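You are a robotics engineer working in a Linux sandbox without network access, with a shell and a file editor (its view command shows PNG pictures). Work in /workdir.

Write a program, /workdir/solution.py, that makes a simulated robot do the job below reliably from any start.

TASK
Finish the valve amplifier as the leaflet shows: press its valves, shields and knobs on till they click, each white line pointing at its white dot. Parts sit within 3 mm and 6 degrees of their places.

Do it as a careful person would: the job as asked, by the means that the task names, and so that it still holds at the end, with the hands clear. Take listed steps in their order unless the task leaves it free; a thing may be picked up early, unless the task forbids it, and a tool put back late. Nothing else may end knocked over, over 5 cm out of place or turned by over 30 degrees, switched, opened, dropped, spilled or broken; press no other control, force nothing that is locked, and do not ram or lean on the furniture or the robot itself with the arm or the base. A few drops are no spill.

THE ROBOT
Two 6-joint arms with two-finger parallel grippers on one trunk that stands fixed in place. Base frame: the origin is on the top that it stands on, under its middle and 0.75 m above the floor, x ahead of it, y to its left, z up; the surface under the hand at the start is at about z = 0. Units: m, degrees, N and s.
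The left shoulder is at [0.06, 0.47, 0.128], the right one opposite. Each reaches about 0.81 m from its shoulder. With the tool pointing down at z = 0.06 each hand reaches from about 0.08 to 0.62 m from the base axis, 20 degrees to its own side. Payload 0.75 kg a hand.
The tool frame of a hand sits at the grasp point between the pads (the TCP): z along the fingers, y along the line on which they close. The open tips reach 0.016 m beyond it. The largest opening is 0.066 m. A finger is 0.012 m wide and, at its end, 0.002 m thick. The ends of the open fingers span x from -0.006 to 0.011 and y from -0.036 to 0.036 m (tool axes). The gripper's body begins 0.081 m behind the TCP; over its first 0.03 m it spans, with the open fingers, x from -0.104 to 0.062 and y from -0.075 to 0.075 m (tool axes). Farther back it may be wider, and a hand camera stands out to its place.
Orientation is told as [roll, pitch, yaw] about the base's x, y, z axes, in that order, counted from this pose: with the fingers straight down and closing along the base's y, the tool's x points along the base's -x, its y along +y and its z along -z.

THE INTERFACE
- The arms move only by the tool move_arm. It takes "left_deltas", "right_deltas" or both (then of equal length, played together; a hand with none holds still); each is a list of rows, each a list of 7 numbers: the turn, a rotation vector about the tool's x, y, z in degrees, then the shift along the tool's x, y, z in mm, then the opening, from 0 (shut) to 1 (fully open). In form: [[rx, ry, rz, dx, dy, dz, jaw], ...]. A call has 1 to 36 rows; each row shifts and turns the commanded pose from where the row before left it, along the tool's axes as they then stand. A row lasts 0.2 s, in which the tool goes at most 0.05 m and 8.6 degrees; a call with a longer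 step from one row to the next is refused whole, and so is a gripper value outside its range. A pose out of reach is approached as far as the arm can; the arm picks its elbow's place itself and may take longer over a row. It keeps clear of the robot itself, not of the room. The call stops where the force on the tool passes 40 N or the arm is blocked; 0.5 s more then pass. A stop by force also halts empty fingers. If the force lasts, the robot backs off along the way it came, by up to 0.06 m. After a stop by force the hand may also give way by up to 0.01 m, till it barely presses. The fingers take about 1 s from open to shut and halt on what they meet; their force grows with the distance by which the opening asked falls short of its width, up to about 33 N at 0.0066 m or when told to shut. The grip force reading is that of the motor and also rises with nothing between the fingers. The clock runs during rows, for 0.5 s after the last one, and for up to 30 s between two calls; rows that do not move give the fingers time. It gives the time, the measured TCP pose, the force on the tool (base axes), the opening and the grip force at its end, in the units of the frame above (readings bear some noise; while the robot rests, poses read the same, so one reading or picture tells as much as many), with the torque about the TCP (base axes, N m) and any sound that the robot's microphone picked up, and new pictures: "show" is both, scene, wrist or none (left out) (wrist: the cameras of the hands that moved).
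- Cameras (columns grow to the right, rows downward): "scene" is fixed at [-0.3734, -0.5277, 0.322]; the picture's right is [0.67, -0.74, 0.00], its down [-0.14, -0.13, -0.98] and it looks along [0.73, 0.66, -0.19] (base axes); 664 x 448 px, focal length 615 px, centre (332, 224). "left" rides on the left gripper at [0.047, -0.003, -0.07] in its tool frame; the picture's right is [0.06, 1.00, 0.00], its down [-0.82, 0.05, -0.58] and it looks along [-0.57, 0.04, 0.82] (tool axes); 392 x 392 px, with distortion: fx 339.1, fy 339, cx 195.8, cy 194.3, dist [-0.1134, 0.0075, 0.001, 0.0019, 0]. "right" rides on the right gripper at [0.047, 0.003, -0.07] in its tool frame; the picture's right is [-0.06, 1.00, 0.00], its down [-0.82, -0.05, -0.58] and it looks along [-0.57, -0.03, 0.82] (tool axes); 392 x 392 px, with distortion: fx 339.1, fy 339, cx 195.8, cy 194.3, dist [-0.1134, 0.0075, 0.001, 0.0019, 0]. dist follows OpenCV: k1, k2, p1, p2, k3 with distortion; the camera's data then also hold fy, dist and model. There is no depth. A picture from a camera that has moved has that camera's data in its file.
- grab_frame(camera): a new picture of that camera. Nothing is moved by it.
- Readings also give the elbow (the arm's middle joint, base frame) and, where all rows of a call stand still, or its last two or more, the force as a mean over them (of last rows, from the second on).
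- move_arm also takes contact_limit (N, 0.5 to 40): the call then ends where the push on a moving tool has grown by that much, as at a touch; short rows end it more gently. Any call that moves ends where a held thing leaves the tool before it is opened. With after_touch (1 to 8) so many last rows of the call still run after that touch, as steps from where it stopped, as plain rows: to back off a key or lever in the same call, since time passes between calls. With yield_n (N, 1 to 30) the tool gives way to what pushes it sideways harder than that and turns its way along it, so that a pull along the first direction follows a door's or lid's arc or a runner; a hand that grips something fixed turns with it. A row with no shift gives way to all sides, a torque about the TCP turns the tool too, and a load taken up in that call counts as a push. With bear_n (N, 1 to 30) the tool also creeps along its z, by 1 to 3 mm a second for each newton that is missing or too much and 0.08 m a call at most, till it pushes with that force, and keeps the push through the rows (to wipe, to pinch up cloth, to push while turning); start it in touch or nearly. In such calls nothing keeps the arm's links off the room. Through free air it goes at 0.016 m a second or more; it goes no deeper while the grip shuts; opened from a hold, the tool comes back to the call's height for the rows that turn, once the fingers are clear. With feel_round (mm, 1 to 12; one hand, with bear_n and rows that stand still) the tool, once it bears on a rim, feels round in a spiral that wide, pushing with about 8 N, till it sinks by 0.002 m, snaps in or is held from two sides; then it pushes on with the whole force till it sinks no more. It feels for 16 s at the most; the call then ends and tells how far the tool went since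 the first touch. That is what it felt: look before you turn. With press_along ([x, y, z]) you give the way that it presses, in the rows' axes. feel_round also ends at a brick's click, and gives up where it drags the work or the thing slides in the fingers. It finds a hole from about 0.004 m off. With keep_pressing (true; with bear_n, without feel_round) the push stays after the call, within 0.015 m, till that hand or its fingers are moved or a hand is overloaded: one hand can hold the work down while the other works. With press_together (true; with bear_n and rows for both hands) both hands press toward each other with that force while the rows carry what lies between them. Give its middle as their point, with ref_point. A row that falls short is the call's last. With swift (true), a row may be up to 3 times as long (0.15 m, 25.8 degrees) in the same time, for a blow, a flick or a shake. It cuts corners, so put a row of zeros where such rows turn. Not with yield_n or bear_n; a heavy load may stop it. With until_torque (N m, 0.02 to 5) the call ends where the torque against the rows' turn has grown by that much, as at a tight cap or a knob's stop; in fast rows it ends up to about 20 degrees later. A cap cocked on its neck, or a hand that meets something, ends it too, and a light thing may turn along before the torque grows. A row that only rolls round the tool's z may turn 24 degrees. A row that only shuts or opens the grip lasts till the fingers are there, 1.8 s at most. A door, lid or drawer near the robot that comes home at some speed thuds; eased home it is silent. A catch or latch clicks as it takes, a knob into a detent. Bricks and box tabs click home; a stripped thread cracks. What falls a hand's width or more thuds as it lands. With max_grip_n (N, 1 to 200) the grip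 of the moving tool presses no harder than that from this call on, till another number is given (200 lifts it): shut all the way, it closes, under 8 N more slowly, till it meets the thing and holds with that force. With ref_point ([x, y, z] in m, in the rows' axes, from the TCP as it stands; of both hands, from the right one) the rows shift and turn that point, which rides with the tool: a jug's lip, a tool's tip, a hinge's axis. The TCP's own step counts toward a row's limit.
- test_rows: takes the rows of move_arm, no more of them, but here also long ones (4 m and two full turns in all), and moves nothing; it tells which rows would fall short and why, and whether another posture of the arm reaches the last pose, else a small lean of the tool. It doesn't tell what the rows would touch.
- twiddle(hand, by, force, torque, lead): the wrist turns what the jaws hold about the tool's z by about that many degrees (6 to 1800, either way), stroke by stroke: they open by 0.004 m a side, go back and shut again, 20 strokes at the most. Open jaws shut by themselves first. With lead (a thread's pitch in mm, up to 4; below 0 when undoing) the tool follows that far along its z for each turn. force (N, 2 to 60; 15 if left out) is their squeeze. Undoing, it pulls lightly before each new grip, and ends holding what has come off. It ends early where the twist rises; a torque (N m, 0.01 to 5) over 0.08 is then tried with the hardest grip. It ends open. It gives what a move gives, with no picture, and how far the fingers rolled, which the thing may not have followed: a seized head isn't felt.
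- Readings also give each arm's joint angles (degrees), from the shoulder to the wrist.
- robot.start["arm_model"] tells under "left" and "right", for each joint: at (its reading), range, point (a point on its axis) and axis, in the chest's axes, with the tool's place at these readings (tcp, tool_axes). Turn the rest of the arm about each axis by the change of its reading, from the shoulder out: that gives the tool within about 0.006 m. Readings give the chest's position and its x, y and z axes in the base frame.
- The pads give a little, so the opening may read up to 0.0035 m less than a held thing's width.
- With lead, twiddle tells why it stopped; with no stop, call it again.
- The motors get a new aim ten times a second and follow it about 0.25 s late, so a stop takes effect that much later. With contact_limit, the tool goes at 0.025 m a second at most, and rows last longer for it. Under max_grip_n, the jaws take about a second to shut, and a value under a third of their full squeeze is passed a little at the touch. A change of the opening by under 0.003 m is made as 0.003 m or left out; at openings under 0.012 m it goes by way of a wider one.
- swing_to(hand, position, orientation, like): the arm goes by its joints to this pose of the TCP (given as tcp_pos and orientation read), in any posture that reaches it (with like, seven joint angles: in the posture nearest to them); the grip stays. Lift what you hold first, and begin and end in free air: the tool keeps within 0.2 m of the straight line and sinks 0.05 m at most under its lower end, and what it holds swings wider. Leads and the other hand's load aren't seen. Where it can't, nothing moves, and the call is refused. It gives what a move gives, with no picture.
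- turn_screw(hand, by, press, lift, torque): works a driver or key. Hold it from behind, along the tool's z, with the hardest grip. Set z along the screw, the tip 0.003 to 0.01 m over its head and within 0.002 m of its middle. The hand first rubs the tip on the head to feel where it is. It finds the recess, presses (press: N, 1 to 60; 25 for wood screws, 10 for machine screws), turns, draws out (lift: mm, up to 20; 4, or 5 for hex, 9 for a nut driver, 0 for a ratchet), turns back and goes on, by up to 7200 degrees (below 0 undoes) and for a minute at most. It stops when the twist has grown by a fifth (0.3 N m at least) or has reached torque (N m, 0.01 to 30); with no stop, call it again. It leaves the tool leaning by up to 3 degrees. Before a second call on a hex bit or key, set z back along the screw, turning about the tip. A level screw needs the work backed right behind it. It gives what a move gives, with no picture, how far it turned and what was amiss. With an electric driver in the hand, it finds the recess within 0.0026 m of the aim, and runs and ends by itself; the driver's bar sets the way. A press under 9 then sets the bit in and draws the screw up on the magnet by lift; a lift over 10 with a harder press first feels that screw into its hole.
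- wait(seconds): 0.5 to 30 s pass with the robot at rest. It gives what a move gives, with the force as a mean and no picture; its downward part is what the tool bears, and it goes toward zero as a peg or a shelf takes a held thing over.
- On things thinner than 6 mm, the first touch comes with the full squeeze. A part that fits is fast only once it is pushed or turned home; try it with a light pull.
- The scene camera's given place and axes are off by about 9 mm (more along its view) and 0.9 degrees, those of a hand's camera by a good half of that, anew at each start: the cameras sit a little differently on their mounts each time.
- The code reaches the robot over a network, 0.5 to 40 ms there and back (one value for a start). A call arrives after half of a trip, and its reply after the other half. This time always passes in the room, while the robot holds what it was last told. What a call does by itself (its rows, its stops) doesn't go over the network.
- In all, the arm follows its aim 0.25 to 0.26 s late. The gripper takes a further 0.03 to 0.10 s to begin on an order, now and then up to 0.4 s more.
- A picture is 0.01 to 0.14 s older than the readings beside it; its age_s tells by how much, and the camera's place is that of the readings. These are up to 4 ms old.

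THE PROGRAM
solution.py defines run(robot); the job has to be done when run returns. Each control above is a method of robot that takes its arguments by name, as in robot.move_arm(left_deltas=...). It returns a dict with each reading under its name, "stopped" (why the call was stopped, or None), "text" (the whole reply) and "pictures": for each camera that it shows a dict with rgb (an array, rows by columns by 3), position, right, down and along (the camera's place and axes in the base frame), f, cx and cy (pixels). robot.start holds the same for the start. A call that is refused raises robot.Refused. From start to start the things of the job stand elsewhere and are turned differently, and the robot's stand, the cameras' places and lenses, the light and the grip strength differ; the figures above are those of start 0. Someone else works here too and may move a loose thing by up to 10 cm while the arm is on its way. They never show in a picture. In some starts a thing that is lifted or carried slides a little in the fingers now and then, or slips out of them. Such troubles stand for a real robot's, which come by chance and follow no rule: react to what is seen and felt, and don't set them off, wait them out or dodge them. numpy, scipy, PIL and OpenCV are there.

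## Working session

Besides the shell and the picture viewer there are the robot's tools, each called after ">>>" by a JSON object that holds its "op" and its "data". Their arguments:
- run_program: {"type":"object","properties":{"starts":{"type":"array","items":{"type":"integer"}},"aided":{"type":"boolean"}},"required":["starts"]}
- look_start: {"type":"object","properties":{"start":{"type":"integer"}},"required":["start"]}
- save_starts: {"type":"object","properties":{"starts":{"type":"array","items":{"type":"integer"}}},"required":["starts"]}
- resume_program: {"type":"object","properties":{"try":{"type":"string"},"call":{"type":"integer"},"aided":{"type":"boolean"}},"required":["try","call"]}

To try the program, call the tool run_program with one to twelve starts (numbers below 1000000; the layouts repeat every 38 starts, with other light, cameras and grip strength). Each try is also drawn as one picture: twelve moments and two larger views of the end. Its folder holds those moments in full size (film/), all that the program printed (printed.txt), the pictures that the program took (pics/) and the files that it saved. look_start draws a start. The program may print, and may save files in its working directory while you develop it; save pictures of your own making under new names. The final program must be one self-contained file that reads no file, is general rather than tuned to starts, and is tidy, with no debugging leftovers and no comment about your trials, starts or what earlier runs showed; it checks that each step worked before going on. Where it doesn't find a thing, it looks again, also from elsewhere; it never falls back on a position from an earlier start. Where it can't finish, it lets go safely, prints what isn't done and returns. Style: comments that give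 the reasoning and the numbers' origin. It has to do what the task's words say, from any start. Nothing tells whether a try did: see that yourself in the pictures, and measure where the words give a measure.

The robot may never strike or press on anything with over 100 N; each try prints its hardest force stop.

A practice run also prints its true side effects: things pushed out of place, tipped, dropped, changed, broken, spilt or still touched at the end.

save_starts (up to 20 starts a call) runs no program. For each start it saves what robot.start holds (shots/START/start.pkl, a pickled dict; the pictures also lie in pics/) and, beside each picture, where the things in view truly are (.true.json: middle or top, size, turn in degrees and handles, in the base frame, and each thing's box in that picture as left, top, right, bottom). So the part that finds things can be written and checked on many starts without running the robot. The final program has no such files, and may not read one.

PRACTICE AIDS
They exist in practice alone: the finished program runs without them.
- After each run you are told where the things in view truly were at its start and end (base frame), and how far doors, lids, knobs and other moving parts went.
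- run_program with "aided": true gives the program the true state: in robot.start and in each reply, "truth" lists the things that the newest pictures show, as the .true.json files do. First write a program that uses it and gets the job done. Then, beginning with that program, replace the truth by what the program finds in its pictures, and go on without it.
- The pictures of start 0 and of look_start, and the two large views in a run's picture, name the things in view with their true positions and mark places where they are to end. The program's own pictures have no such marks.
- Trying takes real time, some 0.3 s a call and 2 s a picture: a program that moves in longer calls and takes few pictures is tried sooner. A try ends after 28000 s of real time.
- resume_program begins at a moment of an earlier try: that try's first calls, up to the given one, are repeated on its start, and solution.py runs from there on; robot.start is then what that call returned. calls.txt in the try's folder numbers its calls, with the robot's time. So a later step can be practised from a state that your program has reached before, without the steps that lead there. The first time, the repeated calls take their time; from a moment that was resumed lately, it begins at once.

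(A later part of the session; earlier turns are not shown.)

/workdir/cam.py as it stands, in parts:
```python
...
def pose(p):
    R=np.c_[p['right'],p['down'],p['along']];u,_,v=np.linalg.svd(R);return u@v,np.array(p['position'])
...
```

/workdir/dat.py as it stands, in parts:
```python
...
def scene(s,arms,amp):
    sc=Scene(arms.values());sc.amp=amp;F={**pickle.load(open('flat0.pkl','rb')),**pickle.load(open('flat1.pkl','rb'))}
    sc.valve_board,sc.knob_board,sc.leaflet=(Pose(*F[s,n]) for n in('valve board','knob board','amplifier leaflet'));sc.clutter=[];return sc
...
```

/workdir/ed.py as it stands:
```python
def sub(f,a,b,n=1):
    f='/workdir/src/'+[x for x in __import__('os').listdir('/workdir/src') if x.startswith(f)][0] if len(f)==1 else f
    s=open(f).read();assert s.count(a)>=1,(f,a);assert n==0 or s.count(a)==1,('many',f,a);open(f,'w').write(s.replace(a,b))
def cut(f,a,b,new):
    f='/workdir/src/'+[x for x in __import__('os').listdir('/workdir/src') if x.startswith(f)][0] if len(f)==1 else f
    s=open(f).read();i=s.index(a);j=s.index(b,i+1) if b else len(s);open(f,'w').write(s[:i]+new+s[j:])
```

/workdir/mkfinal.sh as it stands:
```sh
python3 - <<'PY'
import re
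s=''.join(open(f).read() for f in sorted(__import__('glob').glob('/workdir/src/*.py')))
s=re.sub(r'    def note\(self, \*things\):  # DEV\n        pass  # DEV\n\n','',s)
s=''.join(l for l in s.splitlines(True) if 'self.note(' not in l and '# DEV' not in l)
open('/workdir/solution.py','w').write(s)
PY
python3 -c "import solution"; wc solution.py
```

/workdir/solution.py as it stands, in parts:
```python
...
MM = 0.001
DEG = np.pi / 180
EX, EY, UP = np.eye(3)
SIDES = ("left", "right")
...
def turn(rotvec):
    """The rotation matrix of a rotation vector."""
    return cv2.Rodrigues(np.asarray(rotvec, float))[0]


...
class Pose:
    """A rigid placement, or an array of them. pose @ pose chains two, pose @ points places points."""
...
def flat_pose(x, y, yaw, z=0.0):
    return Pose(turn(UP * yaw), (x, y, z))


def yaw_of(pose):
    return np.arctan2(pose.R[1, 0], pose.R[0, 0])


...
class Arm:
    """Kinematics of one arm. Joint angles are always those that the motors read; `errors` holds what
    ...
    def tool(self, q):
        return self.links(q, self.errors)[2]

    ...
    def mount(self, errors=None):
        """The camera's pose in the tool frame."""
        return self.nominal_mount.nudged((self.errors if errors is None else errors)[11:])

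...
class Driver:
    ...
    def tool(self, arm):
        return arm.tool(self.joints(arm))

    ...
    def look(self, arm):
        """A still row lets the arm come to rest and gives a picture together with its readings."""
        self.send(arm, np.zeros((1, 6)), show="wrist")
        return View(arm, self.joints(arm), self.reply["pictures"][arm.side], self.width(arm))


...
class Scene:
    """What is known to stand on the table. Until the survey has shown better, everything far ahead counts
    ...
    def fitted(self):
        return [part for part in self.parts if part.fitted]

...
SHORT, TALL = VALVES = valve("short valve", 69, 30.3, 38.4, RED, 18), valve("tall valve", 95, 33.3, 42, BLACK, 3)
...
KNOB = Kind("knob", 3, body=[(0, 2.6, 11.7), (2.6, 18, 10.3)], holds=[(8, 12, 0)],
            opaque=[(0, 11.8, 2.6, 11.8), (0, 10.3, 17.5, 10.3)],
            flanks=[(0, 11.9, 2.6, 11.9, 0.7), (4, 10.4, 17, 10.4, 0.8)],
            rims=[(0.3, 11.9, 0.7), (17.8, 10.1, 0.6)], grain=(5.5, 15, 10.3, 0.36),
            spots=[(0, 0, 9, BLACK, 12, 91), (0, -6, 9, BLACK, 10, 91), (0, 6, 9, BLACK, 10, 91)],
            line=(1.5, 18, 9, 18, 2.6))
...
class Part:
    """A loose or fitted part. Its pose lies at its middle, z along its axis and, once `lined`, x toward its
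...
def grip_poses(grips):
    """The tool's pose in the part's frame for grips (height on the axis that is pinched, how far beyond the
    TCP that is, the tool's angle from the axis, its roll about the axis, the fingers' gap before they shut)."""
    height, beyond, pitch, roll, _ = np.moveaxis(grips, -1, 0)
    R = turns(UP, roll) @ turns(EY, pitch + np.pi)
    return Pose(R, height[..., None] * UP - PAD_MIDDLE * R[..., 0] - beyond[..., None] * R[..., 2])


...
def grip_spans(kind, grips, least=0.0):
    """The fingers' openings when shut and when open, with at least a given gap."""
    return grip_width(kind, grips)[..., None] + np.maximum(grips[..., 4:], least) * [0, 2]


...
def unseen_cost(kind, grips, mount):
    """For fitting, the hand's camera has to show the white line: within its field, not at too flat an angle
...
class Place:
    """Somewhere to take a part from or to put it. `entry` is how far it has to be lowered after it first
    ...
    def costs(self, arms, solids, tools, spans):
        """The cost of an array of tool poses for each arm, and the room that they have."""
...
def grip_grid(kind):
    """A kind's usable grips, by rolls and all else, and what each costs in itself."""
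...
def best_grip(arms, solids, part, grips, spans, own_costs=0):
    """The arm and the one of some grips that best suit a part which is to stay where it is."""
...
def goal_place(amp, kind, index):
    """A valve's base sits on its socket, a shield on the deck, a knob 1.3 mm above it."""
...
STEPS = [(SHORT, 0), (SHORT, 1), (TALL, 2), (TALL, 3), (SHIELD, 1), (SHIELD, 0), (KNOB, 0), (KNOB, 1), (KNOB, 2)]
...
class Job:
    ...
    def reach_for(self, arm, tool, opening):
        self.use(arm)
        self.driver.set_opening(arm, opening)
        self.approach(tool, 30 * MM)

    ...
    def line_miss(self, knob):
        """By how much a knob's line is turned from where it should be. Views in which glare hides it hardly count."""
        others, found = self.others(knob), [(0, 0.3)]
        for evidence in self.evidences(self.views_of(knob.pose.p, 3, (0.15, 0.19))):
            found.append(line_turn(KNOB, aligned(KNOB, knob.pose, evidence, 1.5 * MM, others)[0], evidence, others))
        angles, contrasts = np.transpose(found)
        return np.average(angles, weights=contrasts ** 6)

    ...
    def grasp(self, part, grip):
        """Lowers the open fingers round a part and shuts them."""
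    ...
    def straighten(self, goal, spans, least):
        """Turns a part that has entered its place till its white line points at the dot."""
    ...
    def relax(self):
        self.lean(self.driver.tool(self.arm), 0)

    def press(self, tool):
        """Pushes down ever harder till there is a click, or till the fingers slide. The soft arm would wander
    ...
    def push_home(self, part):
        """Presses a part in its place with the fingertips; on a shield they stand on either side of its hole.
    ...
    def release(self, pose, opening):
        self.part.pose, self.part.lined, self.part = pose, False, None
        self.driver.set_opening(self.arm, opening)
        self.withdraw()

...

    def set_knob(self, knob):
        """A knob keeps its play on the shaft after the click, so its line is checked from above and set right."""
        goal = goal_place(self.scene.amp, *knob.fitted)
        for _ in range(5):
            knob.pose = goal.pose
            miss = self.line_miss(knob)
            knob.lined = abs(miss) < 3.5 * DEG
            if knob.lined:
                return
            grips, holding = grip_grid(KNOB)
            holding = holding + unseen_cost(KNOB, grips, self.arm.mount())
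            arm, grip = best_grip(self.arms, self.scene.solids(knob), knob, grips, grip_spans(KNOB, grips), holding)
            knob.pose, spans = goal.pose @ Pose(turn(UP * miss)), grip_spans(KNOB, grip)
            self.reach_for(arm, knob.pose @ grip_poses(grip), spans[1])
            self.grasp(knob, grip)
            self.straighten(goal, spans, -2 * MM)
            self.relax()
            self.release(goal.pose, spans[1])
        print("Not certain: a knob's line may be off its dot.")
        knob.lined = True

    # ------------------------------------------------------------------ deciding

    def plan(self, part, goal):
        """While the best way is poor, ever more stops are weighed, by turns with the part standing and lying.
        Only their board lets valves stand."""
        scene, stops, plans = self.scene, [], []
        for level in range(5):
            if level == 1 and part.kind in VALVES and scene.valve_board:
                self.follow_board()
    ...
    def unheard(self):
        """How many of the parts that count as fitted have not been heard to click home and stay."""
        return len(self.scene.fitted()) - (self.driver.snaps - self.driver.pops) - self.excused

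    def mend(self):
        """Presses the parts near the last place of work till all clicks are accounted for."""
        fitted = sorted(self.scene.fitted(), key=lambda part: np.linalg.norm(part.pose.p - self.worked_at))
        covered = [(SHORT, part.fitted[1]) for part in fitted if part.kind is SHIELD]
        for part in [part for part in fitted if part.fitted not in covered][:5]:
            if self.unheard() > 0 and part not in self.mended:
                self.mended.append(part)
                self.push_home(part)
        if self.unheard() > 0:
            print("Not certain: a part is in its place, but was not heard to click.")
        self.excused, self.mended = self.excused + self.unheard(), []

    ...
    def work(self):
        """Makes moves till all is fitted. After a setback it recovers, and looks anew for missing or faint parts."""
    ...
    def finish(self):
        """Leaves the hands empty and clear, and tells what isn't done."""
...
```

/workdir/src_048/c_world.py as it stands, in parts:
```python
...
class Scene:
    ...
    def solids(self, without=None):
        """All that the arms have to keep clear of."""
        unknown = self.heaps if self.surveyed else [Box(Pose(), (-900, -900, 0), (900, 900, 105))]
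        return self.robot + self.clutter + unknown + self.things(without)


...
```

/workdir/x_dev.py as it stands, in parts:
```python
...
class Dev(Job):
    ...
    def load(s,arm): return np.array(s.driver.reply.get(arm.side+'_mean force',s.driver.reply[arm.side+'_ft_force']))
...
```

View /workdir/v/a.png

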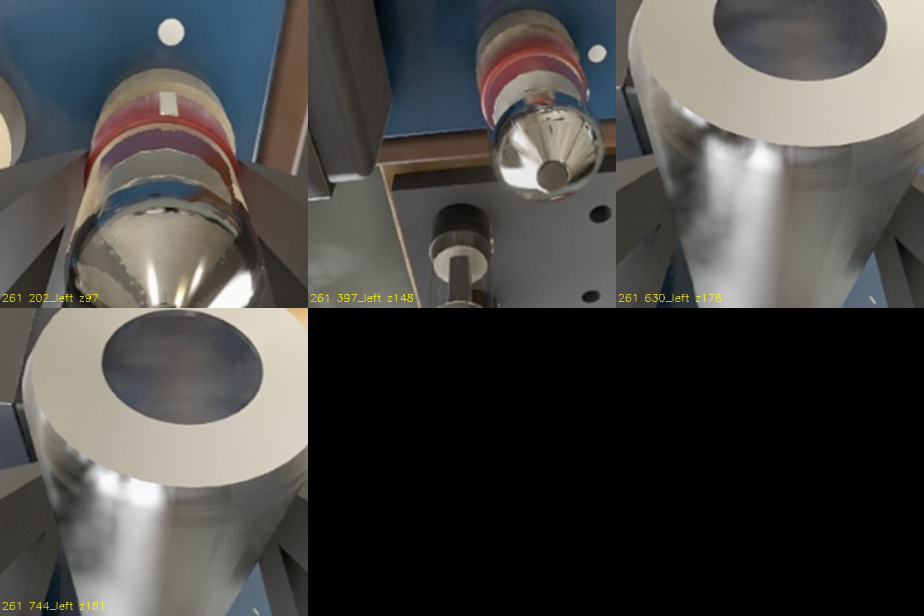

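```bash
cd /workdir && python3 - <<'PY'
import sys; sys.path.insert(0,'/workdir')
from ed import *
cut('f','    def set_knob(self, knob):','    # ------------------------------------------------------------------ deciding','''    def reseat(self, part, miss=0.0):
        """Takes hold of a part in its place, turned by about `miss` as it is, and turns its line to the dot.
        A valve is then pressed home."""
        kind, goal = part.kind, goal_place(self.scene.amp, *part.fitted)
        grips, holding = grip_grid(kind)
        holding = holding + unseen_cost(kind, grips, self.arm.mount())
        arm, grip = best_grip(self.arms, self.scene.solids(part), part, grips, grip_spans(kind, grips), holding)
        part.pose, spans = goal.pose @ Pose(turn(UP * miss)), grip_spans(kind, grip)
        self.reach_for(arm, part.pose @ grip_poses(grip), spans[1])
        self.grasp(part, grip)
        self.straighten(goal, spans, -2 * MM)
        self.relax()
        if kind in VALVES and self.unheard() > 0:
            self.press(self.driver.tool(arm))
        self.release(goal.pose, spans[1])

    def set_knob(self, knob):
        """A knob keeps its play on the shaft after the click, so its line is checked from above and set right."""
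        for _ in range(5):
            knob.pose = goal_place(self.scene.amp, *knob.fitted).pose
            miss = self.line_miss(knob)
            knob.lined = abs(miss) < 3.5 * DEG
            if knob.lined:
                return
            self.reseat(knob, miss)
        print("Not certain: a knob's line may be off its dot.")
        knob.lined = True

''')
sub('f','''        """Presses the parts near the last place of work till all clicks are accounted for."""
''','''        """Presses the parts near the last place of work till all clicks are accounted for. A valve at that very
        place is the likeliest to have popped out; it may have turned as well, so its line is set first."""
''')
sub('f','''            if self.unheard() > 0 and part not in self.mended:
                self.mended.append(part)
                self.push_home(part)
''','''            suspect = part.kind in VALVES and np.linalg.norm(part.pose.p - self.worked_at) < part.kind.radius
            for remedy in [self.reseat] * int(suspect) + [self.push_home]:
                if self.unheard() > 0 and (part, remedy) not in self.mended:
                    self.mended.append((part, remedy))
                    remedy(part)
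''')
PY
sh mkfinal.sh; awk 'length>120' solution.py; grep -n "^class Part" -A32 src/c_world.py | head -60; grep -n "^class Scene" -A40 src/c_world.py | head -70; ls shots | head -50 | tr '\n' ' '
```

```text
  2286  15521 117178 solution.py
53:class Scene:
54-    """What is known to stand on the table. Until the survey has shown better, everything far ahead counts
55-    as taken, and so does everything up to the height of the transformers and of standing valves."""
56-
57-    def __init__(self, arms):
58-        # The trunk and the arms' feet, as large as test_rows shows them to be.
59-        self.robot = [Stack(Pose(), [(0, 600, 80)])]
60-        self.robot += [Stack(flat_pose(*arm.shoulder[:2], 0), [(0, 85, 122), (0, 160, 70)]) for arm in arms]
61-        self.clutter = [Box(Pose(), (-900, -900, 0), (900, 900, 125)), Box(Pose(), (460, -900, 0), (900, 900, 300))]
62-        self.heaps, self.surveyed = [], False
63-        self.amp = self.valve_board = self.knob_board = self.leaflet = None
64-        self.parts = []
65-
66-    def boxes(self):
67-        """The amplifier's case and transformers, and the two boards."""
68-        boxes = []
69-        if self.amp:
70-            boxes += [Box(self.amp, (-100, -90, 0), (100, 90, 50))]
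71-            boxes += [Box(self.amp, (x - 5.5, -92, 0), (x + 5.5, 92, 52)) for x in (-105.5, 105.5)]
72-            boxes += [Box(self.amp, (x - 33, 42, 0), (x + 33, 83, 102)) for x in (-52, 52)]
73-        if self.valve_board:
74-            boxes += [Box(self.valve_board, (-62.5, -72.5, 0), (62.5, 72.5, 8)),
75-                      Box(self.valve_board, (-56, -65.5, 0), (56, 65.5, 23))]
76-        if self.knob_board:
77-            boxes += [Box(self.knob_board, (-65, -80, 0), (65, 80, 8))]
78-        if self.leaflet:
79-            boxes += [Box(self.leaflet @ Pose(turn(EX * -30 * DEG), (0, -98 * MM, 0)), (-210, 0, 0), (210, 150, 306))]
80-        return boxes
81-
82-    def posts(self):
83-        """The amplifier's sockets and shafts."""
84-        places = [(xy, 15.5) for xy in SOCKETS] + [(xy, 3) for xy in SHAFTS] if self.amp else []
85-        return [Stack(self.amp @ flat_pose(*xy, 0), [(50, 64.5, radius)]) for xy, radius in places]
86-
87-    def missing(self):
88-        return [kind for kind in (*VALVES, SHIELD, KNOB) if sum(part.kind is kind for part in self.parts) < kind.wanted]
89-
90-    def loose(self, kind):
91-        return [part for part in self.parts if part.kind is kind and not part.fitted]
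92-
93-    def fitted(self):
0 1 10 11 12 13 14 15 16 17 18 19 2 20 21 22 23 24 25 26 27 28 29 3 30 31 32 33 34 35 36 37 38 39 4 5 6 7 8 9 
```

```bash
cd /workdir && export OMP_NUM_THREADS=1 && sed -n 1,52p src/c_world.py | head -60; grep -n "class Part" -A22 solution.py; ls shots/0 shots/0/pics 2>/dev/null | head -20
```

```text
# --------------------------------------------------------------------------- the things on the table

def outside_by(*excess):
    """The signed distance to a box, from how far a point exceeds it along each axis."""
    return np.sqrt(sum(np.maximum(over, 0) ** 2 for over in excess)) + np.minimum(np.max(excess, 0), 0)


class Box:
    """A box between two corners, given in mm in some frame."""

    def __init__(self, frame, low, high):
        self.pose, self.half = frame @ Pose(p=np.add(low, high) / 2 * MM), np.subtract(high, low) / 2 * MM

    def distance(self, points):
        return outside_by(*np.moveaxis(np.abs(self.pose.local(points)) - self.half, -1, 0))

    def depth(self, origin, rays):
        """How far along each ray the box is met; infinite where it is missed."""
        ends = [(side * self.half - self.pose.local(origin)) / (rays @ self.pose.R + 1e-12) for side in (-1, 1)]
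        near, far = np.minimum(*ends).max(-1), np.maximum(*ends).min(-1)
        return np.where((near < far) & (near > 0), near, np.inf)


class Stack:
    """Cylinders (from height, to height, radius), given in mm, round the z axis of some frame."""

    def __init__(self, frame, cylinders):
        self.pose, self.cylinders = frame, np.array(cylinders) * MM

    def distance(self, points):
        x, y, z = np.moveaxis(self.pose.local(points), -1, 0)
        out = np.sqrt(x * x + y * y)
        return np.min([outside_by(out - r, np.maximum(low - z, z - high)) for low, high, r in self.cylinders], axis=0)


class Heap:
    """Things that are no part of the job, as the cells of a grid that they fill."""

    CELL = 12 * MM

    def __init__(self, corner, filled):
        filled = np.pad(filled, ((0, 0), (0, 0), (0, 20)))
        self.corner = corner
        self.gaps = (ndimage.distance_transform_edt(~filled) - ndimage.distance_transform_edt(filled)) * self.CELL

    def distance(self, points):
        indices = (points - self.corner).reshape(-1, 3).T / self.CELL
        return ndimage.map_coordinates(self.gaps, indices, order=1, mode="nearest").reshape(points.shape[:-1])


1129:class Part:
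1130-    """A loose or fitted part. Its pose lies at its middle, z along its axis and, once `lined`, x toward its
1131-    white line. `quality` tells how well the pictures bear that out; `fitted` is the step that it has fulfilled."""
1132-
1133-    def __init__(self, kind, middle, axis):
1134-        self.kind, self.pose = kind, Pose(axes_from(axis, EX), middle)
1135-        self.lined, self.fitted, self.quality = False, None, 0.0
1136-
1137-    def solid(self):
1138-        return Stack(self.pose, self.kind.body)
1139-
1140-    def upright(self):
1141-        return self.pose.R[2, 2] > np.cos(12 * DEG)
1142-
1143-    def rests(self, scene, play=4.5 * MM):
1144-        """Whether it touches something without being inside it. A spigot may be in a hole, a knob on a shaft."""
1145-        points = np.vstack([self.kind.skin, -UP * self.kind.length / 2])
1146-        gaps = room(scene.things(self), self.pose @ points, 10 * MM)
1147-        return gaps.min() < play and gaps[np.hypot(*points[:, :2].T) > 5 * MM].min() > -play - 0.5 * MM
1148-
1149-
1150-def resting_poses(kind, evidences, scene, low, high, rng):
1151-    """Random poses in which a part might lie, stand or lean between two corners, whose heights are those
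shots/0:
pics
start.pkl

shots/0/pics:
000_left.json
000_left.png
000_left.true.json
000_right.json
000_right.png
000_right.true.json
000_scene.json
000_scene.png
000_scene.true.json
```

```bash
cd /workdir && export OMP_NUM_THREADS=1 && cat > t82.py <<'EOF'
import pickle,json,glob
from solution import *
for st in range(0,38):
    start=pickle.load(open(f'shots/{st}/start.pkl','rb'));arms=[Arm(s,start) for s in SIDES]
    T=[t for f in glob.glob(f'shots/{st}/pics/*.true.json') for t in (lambda d:d if isinstance(d,list) else d.get('things',[]))(json.load(open(f)))]
    a=[t for t in T if t['name']=='valve amplifier'][0]
    sc=Scene(arms);sc.clutter=[];sc.amp=flat_pose(*a['centre'][:2],a['yaw']*DEG);out=[]
    for n,i in((4,1),(5,0)):
        sc.parts=[]
        for step in STEPS[:n]:
            p=Part(step[0],UP,UP);p.pose=goal_place(sc.amp,*step).pose;p.fitted=step;sc.parts.append(p)
        part=sc.parts[i];grips,holding=grip_grid(SHORT);holding=holding+unseen_cost(SHORT,grips,arms[0].mount())
        c,r=Place(part.pose,final=True).costs(arms,sc.solids(part),part.pose@grip_poses(grips),grip_spans(SHORT,grips));c=c+holding
        s,*ix=np.unravel_index(c.argmin(),c.shape);g=grips[tuple(ix)]
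        out.append('%5s c%5.1f room%4.1f h%.0f b%.0f p%4.0f r%3.0f'%(arms[s].side,c.min(),r[tuple(ix)]/MM,(g[0]+SHORT.length/2)/MM,g[1]/MM,g[2]/DEG,g[3]/DEG))
    print(st,'%5.0f'%a['yaw'],' | '.join(out))
EOF
python3 t82.py
```

```text
0   -92  left c 82.0 room-5.5 h55 b9 p   0 r180 |  left c 82.0 room-5.5 h55 b9 p   0 r180
1   -90  left c 82.0 room-5.5 h55 b9 p   0 r180 |  left c 82.0 room-5.5 h55 b9 p   0 r180
2  -180  left c 82.0 room-5.5 h55 b9 p   0 r180 |  left c 87.5 room-5.5 h55 b9 p   0 r165
3   -87  left c 82.0 room-5.5 h55 b9 p   0 r180 |  left c 82.0 room-5.5 h55 b9 p   0 r180
4   -19  left c 82.0 room-5.5 h55 b9 p   0 r180 |  left c 82.0 room-5.5 h55 b9 p   0 r180
5   -90  left c 82.0 room-5.5 h55 b9 p   0 r180 |  left c 82.0 room-5.5 h55 b9 p   0 r180
6     5  left c 82.0 room-5.5 h55 b9 p   0 r180 |  left c 92.5 room-5.5 h55 b9 p   0 r150
7    -4  left c 82.5 room-5.5 h55 b9 p   0 r180 |  left c103.7 room-6.3 h55 b9 p  10 r150
8   -90  left c 82.0 room-5.5 h55 b9 p   0 r180 |  left c 82.0 room-5.5 h55 b9 p   0 r180
9    86  left c 82.0 room-5.5 h55 b9 p   0 r180 | right c 82.0 room-5.5 h55 b9 p   0 r180
10   -90  left c 82.0 room-5.5 h55 b9 p   0 r180 |  left c 82.0 room-5.5 h55 b9 p   0 r180
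11    13  left c 82.1 room-5.5 h55 b9 p   0 r165 |  left c 92.4 room-5.5 h55 b9 p   0 r150
12   -90 right c 82.0 room-5.5 h55 b9 p   0 r180 |  left c 82.0 room-5.5 h55 b9 p   0 r180
13   -90  left c 82.0 room-5.5 h55 b9 p   0 r180 |  left c 82.0 room-5.5 h55 b9 p   0 r180
14   -90  left c 82.0 room-5.5 h55 b9 p   0 r180 |  left c 82.0 room-5.5 h55 b9 p   0 r180
15    98  left c 82.0 room-5.5 h55 b9 p   0 r180 | right c 82.0 room-5.5 h55 b9 p   0 r180
16   177  left c 82.0 room-5.5 h55 b9 p   0 r180 |  left c 82.0 room-5.5 h55 b9 p   0 r180
17   -90  left c 82.0 room-5.5 h55 b9 p   0 r180 |  left c 82.0 room-5.5 h55 b9 p   0 r180
18   -89  left c 82.0 room-5.5 h55 b9 p   0 r180 |  left c 82.0 room-5.5 h55 b9 p   0 r180
19   -90 right c 82.0 room-5.5 h55 b9 p   0 r180 |  left c 82.0 room-5.5 h55 b9 p   0 r180
20   -89  left c 82.0 room-5.5 h55 b9 p   0 r180 |  left c 82.0 room-5.5 h55 b9 p   0 r180
21   -90  left c 82.0 room-5.5 h55 b9 p   0 r180 |  left c 82.0 room-5.5 h55 b9 p   0 r180
22     2  left c 82.0 room-5.5 h55 b9 p   0 r180 |  left c 82.2 room-5.5 h55 b9 p   0 r180
23   -89 right c 82.0 room-5.5 h55 b9 p   0 r180 |  left c 82.0 room-5.5 h55 b9 p   0 r180
24  -174  left c 82.0 room-5.5 h55 b9 p   0 r180 |  left c 82.0 room-5.5 h55 b9 p   0 r180
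25     1  left c 82.0 room-5.5 h55 b9 p   0 r180 |  left c 82.0 room-5.5 h55 b9 p   0 r180
26   -92  left c 82.0 room-5.5 h55 b9 p   0 r180 |  left c 82.0 room-5.5 h55 b9 p   0 r180
27   -90 right c 82.0 room-5.5 h55 b9 p   0 r180 |  left c 82.0 room-5.5 h55 b9 p   0 r180
28   -90  left c 82.0 room-5.5 h55 b9 p   0 r180 |  left c 82.0 room-5.5 h55 b9 p   0 r180
29   -90  left c 82.0 room-5.5 h55 b9 p   0 r180 |  left c 82.0 room-5.5 h55 b9 p   0 r180
30    92  left c 82.0 room-5.5 h55 b9 p   0 r180 | right c 82.8 room-5.5 h55 b9 p   0 r180
31   -16  left c 82.0 room-5.5 h55 b9 p   0 r180 |  left c 82.0 room-5.5 h55 b9 p   0 r180
32   -87  left c 82.0 room-5.5 h55 b9 p   0 r180 |  left c 82.0 room-5.5 h55 b9 p   0 r180
33   -91  left c 82.0 room-5.5 h55 b9 p   0 r180 |  left c 82.0 room-5.5 h55 b9 p   0 r180
34   -10  left c 82.0 room-5.5 h55 b9 p   0 r180 |  left c 82.0 room-5.5 h55 b9 p   0 r180
35   -90  left c 82.0 room-5.5 h55 b9 p   0 r180 |  left c 82.0 room-5.5 h55 b9 p   0 r180
36   -85  left c 82.0 room-5.5 h55 b9 p   0 r180 |  left c 82.0 room-5.5 h55 b9 p   0 r180
37   -91  left c 82.0 room-5.5 h55 b9 p   0 r180 |  left c 82.0 room-5.5 h55 b9 p   0 r180
```

```bash
cd /workdir && sed -n 93,128p src/c_world.py; grep -n "^def room" -A22 src/c_world.py; grep -n "^SHORT\|^TALL\|^SHIELD" -A4 src/d_find.py; grep -n "^FINGER\|^def fingers" -A8 src/*.py | head -40
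```

```text
    def fitted(self):
        return [part for part in self.parts if part.fitted]

    def on_amp(self, part):
        return np.all(np.abs(self.amp.local(part.pose.p)[:2]) < [111 * MM, 92 * MM])

    def fence(self):
        """Beyond the surveyed part of the table, other things count as standing everywhere."""
        self.clutter = [Box(Pose(), (640, -900, 0), (900, 900, 900))]
        for sign in (1, -1):
            edge = max([sign * self.amp.p[1] + 0.46] + [sign * part.pose.p[1] + 0.07 for part in self.parts]) / MM
            near, far = sorted([sign * edge, sign * 1000])
            self.clutter += [Box(Pose(), (-900, near, 0), (900, far, 80)), Box(Pose(), (430, near, 0), (900, far, 300))]

    def things(self, without=None):
        return self.boxes() + self.posts() + [part.solid() for part in self.parts if part is not without]

    def solids(self, without=None):
        """All that the arms have to keep clear of."""
        unknown = self.heaps if self.surveyed else [Box(Pose(), (-900, -900, 0), (900, 900, 105))]
        return self.robot + self.clutter + unknown + self.things(without)


def room(solids, points, ample=60 * MM, radii=0):
    """The distance of each point or ball from the table and from the nearest solid, true up to what is ample.
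    A heap may be cloth that lies right against a part, so to be in one counts only as a tight squeeze."""
    middle = points.reshape(-1, 3).mean(0)
    reach = np.linalg.norm(points - middle, axis=-1).max() + ample
    least = points[..., 2] - radii
    for solid in solids:
        if solid.distance(middle) < reach:
            gap = solid.distance(points) - radii
            least = np.minimum(least, np.maximum(gap, 2 * MM + gap / 15) if isinstance(solid, Heap) else gap)
    return least


116:def room(solids, points, ample=60 * MM, radii=0):
117-    """The distance of each point or ball from the table and from the nearest solid, true up to what is ample.
118-    A heap may be cloth that lies right against a part, so to be in one counts only as a tight squeeze."""
119-    middle = points.reshape(-1, 3).mean(0)
120-    reach = np.linalg.norm(points - middle, axis=-1).max() + ample
121-    least = points[..., 2] - radii
122-    for solid in solids:
123-        if solid.distance(middle) < reach:
124-            gap = solid.distance(points) - radii
125-            least = np.minimum(least, np.maximum(gap, 2 * MM + gap / 15) if isinstance(solid, Heap) else gap)
126-    return least
127-
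128-
129-# --------------------------------------------------------------------------- keeping clear
130-
131-# A finger's cross-section as the other hand's camera shows it, in mm and tool axes: z, least and
132-# greatest x, and how far its inner and outer faces lie outside half the opening.
133-FINGER = np.array([(-70, -21, 19, 6.5, 28), (-48, -28, 28, 5, 28), (-38, -25, 21, 4.5, 26.5),
134-                   (-20, -18, 16, 3, 18.5), (0, -9, 12, 1, 9), (16, -3, 8, 0, 2.5)]) * MM
135-# Balls (x, y, z, radius) round the rail, the two cameras and the wrist.
136-HAND_BALLS = np.array([(x, y, -87, 20) for x in (-10, 12) for y in range(-60, 61, 20)]
137-                      + [(47, 0, -80, 16), (-48, 0, -116, 30), (-74, 0, -118, 32), (-98, 0, -112, 32),
138-                         (-8, 0, -128, 42), (-8, 0, -164, 46), (-8, 0, -200, 46)]) * MM
244:SHORT, TALL = VALVES = valve("short valve", 69, 30.3, 38.4, RED, 18), valve("tall valve", 95, 33.3, 42, BLACK, 3)
245:SHIELD = Kind("shield", 2, body=[(0, 76, 18.2)], holds=[(20, 64, 0)], opaque=[(0, 18, 76, 18)],
246-              flanks=[(2, 18, 74, 18, 0.85)], rims=[(0.3, 18.1, 0.7), (76, 16.9, 0.7), (76, 8.7, 0.7)],
247-              grain=(6, 70, 18, 0.36))
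248-KNOB = Kind("knob", 3, body=[(0, 2.6, 11.7), (2.6, 18, 10.3)], holds=[(8, 12, 0)],
249-            opaque=[(0, 11.8, 2.6, 11.8), (0, 10.3, 17.5, 10.3)],
src/c_world.py:133:FINGER = np.array([(-70, -21, 19, 6.5, 28), (-48, -28, 28, 5, 28), (-38, -25, 21, 4.5, 26.5),
src/c_world.py-134-                   (-20, -18, 16, 3, 18.5), (0, -9, 12, 1, 9), (16, -3, 8, 0, 2.5)]) * MM
src/c_world.py-135-# Balls (x, y, z, radius) round the rail, the two cameras and the wrist.
src/c_world.py-136-HAND_BALLS = np.array([(x, y, -87, 20) for x in (-10, 12) for y in range(-60, 61, 20)]
src/c_world.py-137-                      + [(47, 0, -80, 16), (-48, 0, -116, 30), (-74, 0, -118, 32), (-98, 0, -112, 32),
src/c_world.py-138-                         (-8, 0, -128, 42), (-8, 0, -164, 46), (-8, 0, -200, 46)]) * MM
src/c_world.py-139-LINK_RADIUS = 42 * MM
src/c_world.py-140-TRANSIT_ROOM = 15 * MM
src/c_world.py-141-
--
src/c_world.py:154:FINGER_SKIN = finger_skin()
src/c_world.py-155-
src/c_world.py-156-
src/c_world.py:157:def fingers(opening):
src/c_world.py-158-    one = FINGER_SKIN + EY * opening / 2
src/c_world.py-159-    return np.vstack([one, one * [1, -1, 1]])
src/c_world.py-160-
src/c_world.py-161-
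src/c_world.py-162-def hand_balls(opening, load=np.zeros((0, 4))):
src/c_world.py-163-    """The whole hand with its load as balls in the tool frame; the fingers' have no radius."""
src/c_world.py-164-    return np.vstack([np.c_[fingers(opening), np.zeros(2 * len(FINGER_SKIN))], HAND_BALLS, load])
src/c_world.py-165-
```

```bash
cd /workdir && export OMP_NUM_THREADS=1 && sed -i 's/sc.clutter=\[\];/sc.clutter=[];sc.surveyed=True;/' t82.py && python3 t82.py | awk '{k=$0; sub(/^[0-9]+ +-?[0-9]+ /,"",k); if(!(k in s)){s[k]=1; print}}'
```

```text
0   -92  left c  1.3 room 2.5 h55 b9 p   0 r180 |  left c  1.7 room 5.9 h55 b9 p -10 r135
1   -90  left c  1.3 room 2.5 h55 b9 p   0 r180 |  left c  1.8 room 5.9 h55 b9 p -10 r135
2  -180  left c  1.3 room 2.5 h55 b9 p   0 r180 |  left c  1.8 room 3.8 h55 b9 p -20 r150
4   -19  left c  1.3 room 2.5 h55 b9 p   0 r180 |  left c  3.9 room 2.6 h55 b9 p   0 r135
6     5  left c  1.3 room 2.5 h55 b9 p   0 r180 |  left c  3.8 room 2.8 h55 b9 p -10 r225
7    -4  left c  1.8 room 2.5 h55 b9 p   0 r180 | right c  5.5 room 3.7 h55 b9 p -20 r240
9    86  left c  1.3 room 2.5 h55 b9 p   0 r180 | right c  1.8 room 5.9 h55 b9 p -10 r135
11    13 right c  2.0 room 2.4 h55 b9 p -10 r180 |  left c  3.6 room 2.8 h55 b9 p -10 r225
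12   -90 right c  1.3 room 2.5 h55 b9 p   0 r180 |  left c  1.7 room 5.9 h55 b9 p -10 r135
22     2  left c  1.3 room 2.5 h55 b9 p   0 r180 |  left c  2.7 room 2.8 h55 b9 p -10 r225
23   -89 right c  1.4 room 2.5 h55 b9 p   0 r180 |  left c  1.8 room 5.9 h55 b9 p -10 r135
25     1  left c  1.3 room 2.5 h55 b9 p   0 r180 |  left c  2.9 room 2.8 h55 b9 p -10 r225
30    92  left c  1.3 room 2.5 h55 b9 p   0 r180 | right c  2.0 room 5.7 h35 b2 p -20 r135
31   -16  left c  1.3 room 2.5 h55 b9 p   0 r180 |  left c  2.6 room 5.9 h55 b9 p -10 r135
34   -10  left c  1.3 room 2.5 h55 b9 p   0 r180 |  left c  3.7 room 3.2 h55 b2 p -10 r135
```

```bash
cd /workdir && cat > x_pop.py <<'EOF'


class Lite(Job):
    def P(s,*a): print('%4.0f'%(s.driver.reply['clock']),*a,'snaps',s.driver.snaps,'pops',s.driver.pops)
    def T(s,p):
        t=min([t for t in s.driver.reply.get('truth',[]) if t['name']==p.kind.name] or [None],key=lambda t:t and np.linalg.norm(p.pose.p-t['centre']))
        return t and (t['centre'],t['yaw'],t['tilt'])
    def note(s,w,*a):
        if getattr(s,'on',0) and w=='line': s.P('  L%.1f c%.2f'%(a[1]/DEG,a[2]),s.T(s.part))
        elif getattr(s,'on',0) and w in('press','slid'): s.P('  ',w)
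    def reseat(s,part,miss=0.0):
        s.on=1;s.P('reseat',part.kind.name,part.fitted[1],'amp %.1f'%(yaw_of(s.scene.amp)/DEG))
        try: super().reseat(part,miss)
        finally: s.on=0
        s.driver.look(s.arm);s.P('after',s.T(part))
    def push_home(s,part):
        h=super().push_home(part);s.P('pushed',part.kind.name);return h
    def to_do(s): return [x for x in super().to_do() if x[0] is not KNOB]
def run(robot):
    j=Lite(robot);j.work();j.finish()
EOF
cat src/*.py x_pop.py > solution.py && python3 -c "import solution"
```

```text
(no output)
```

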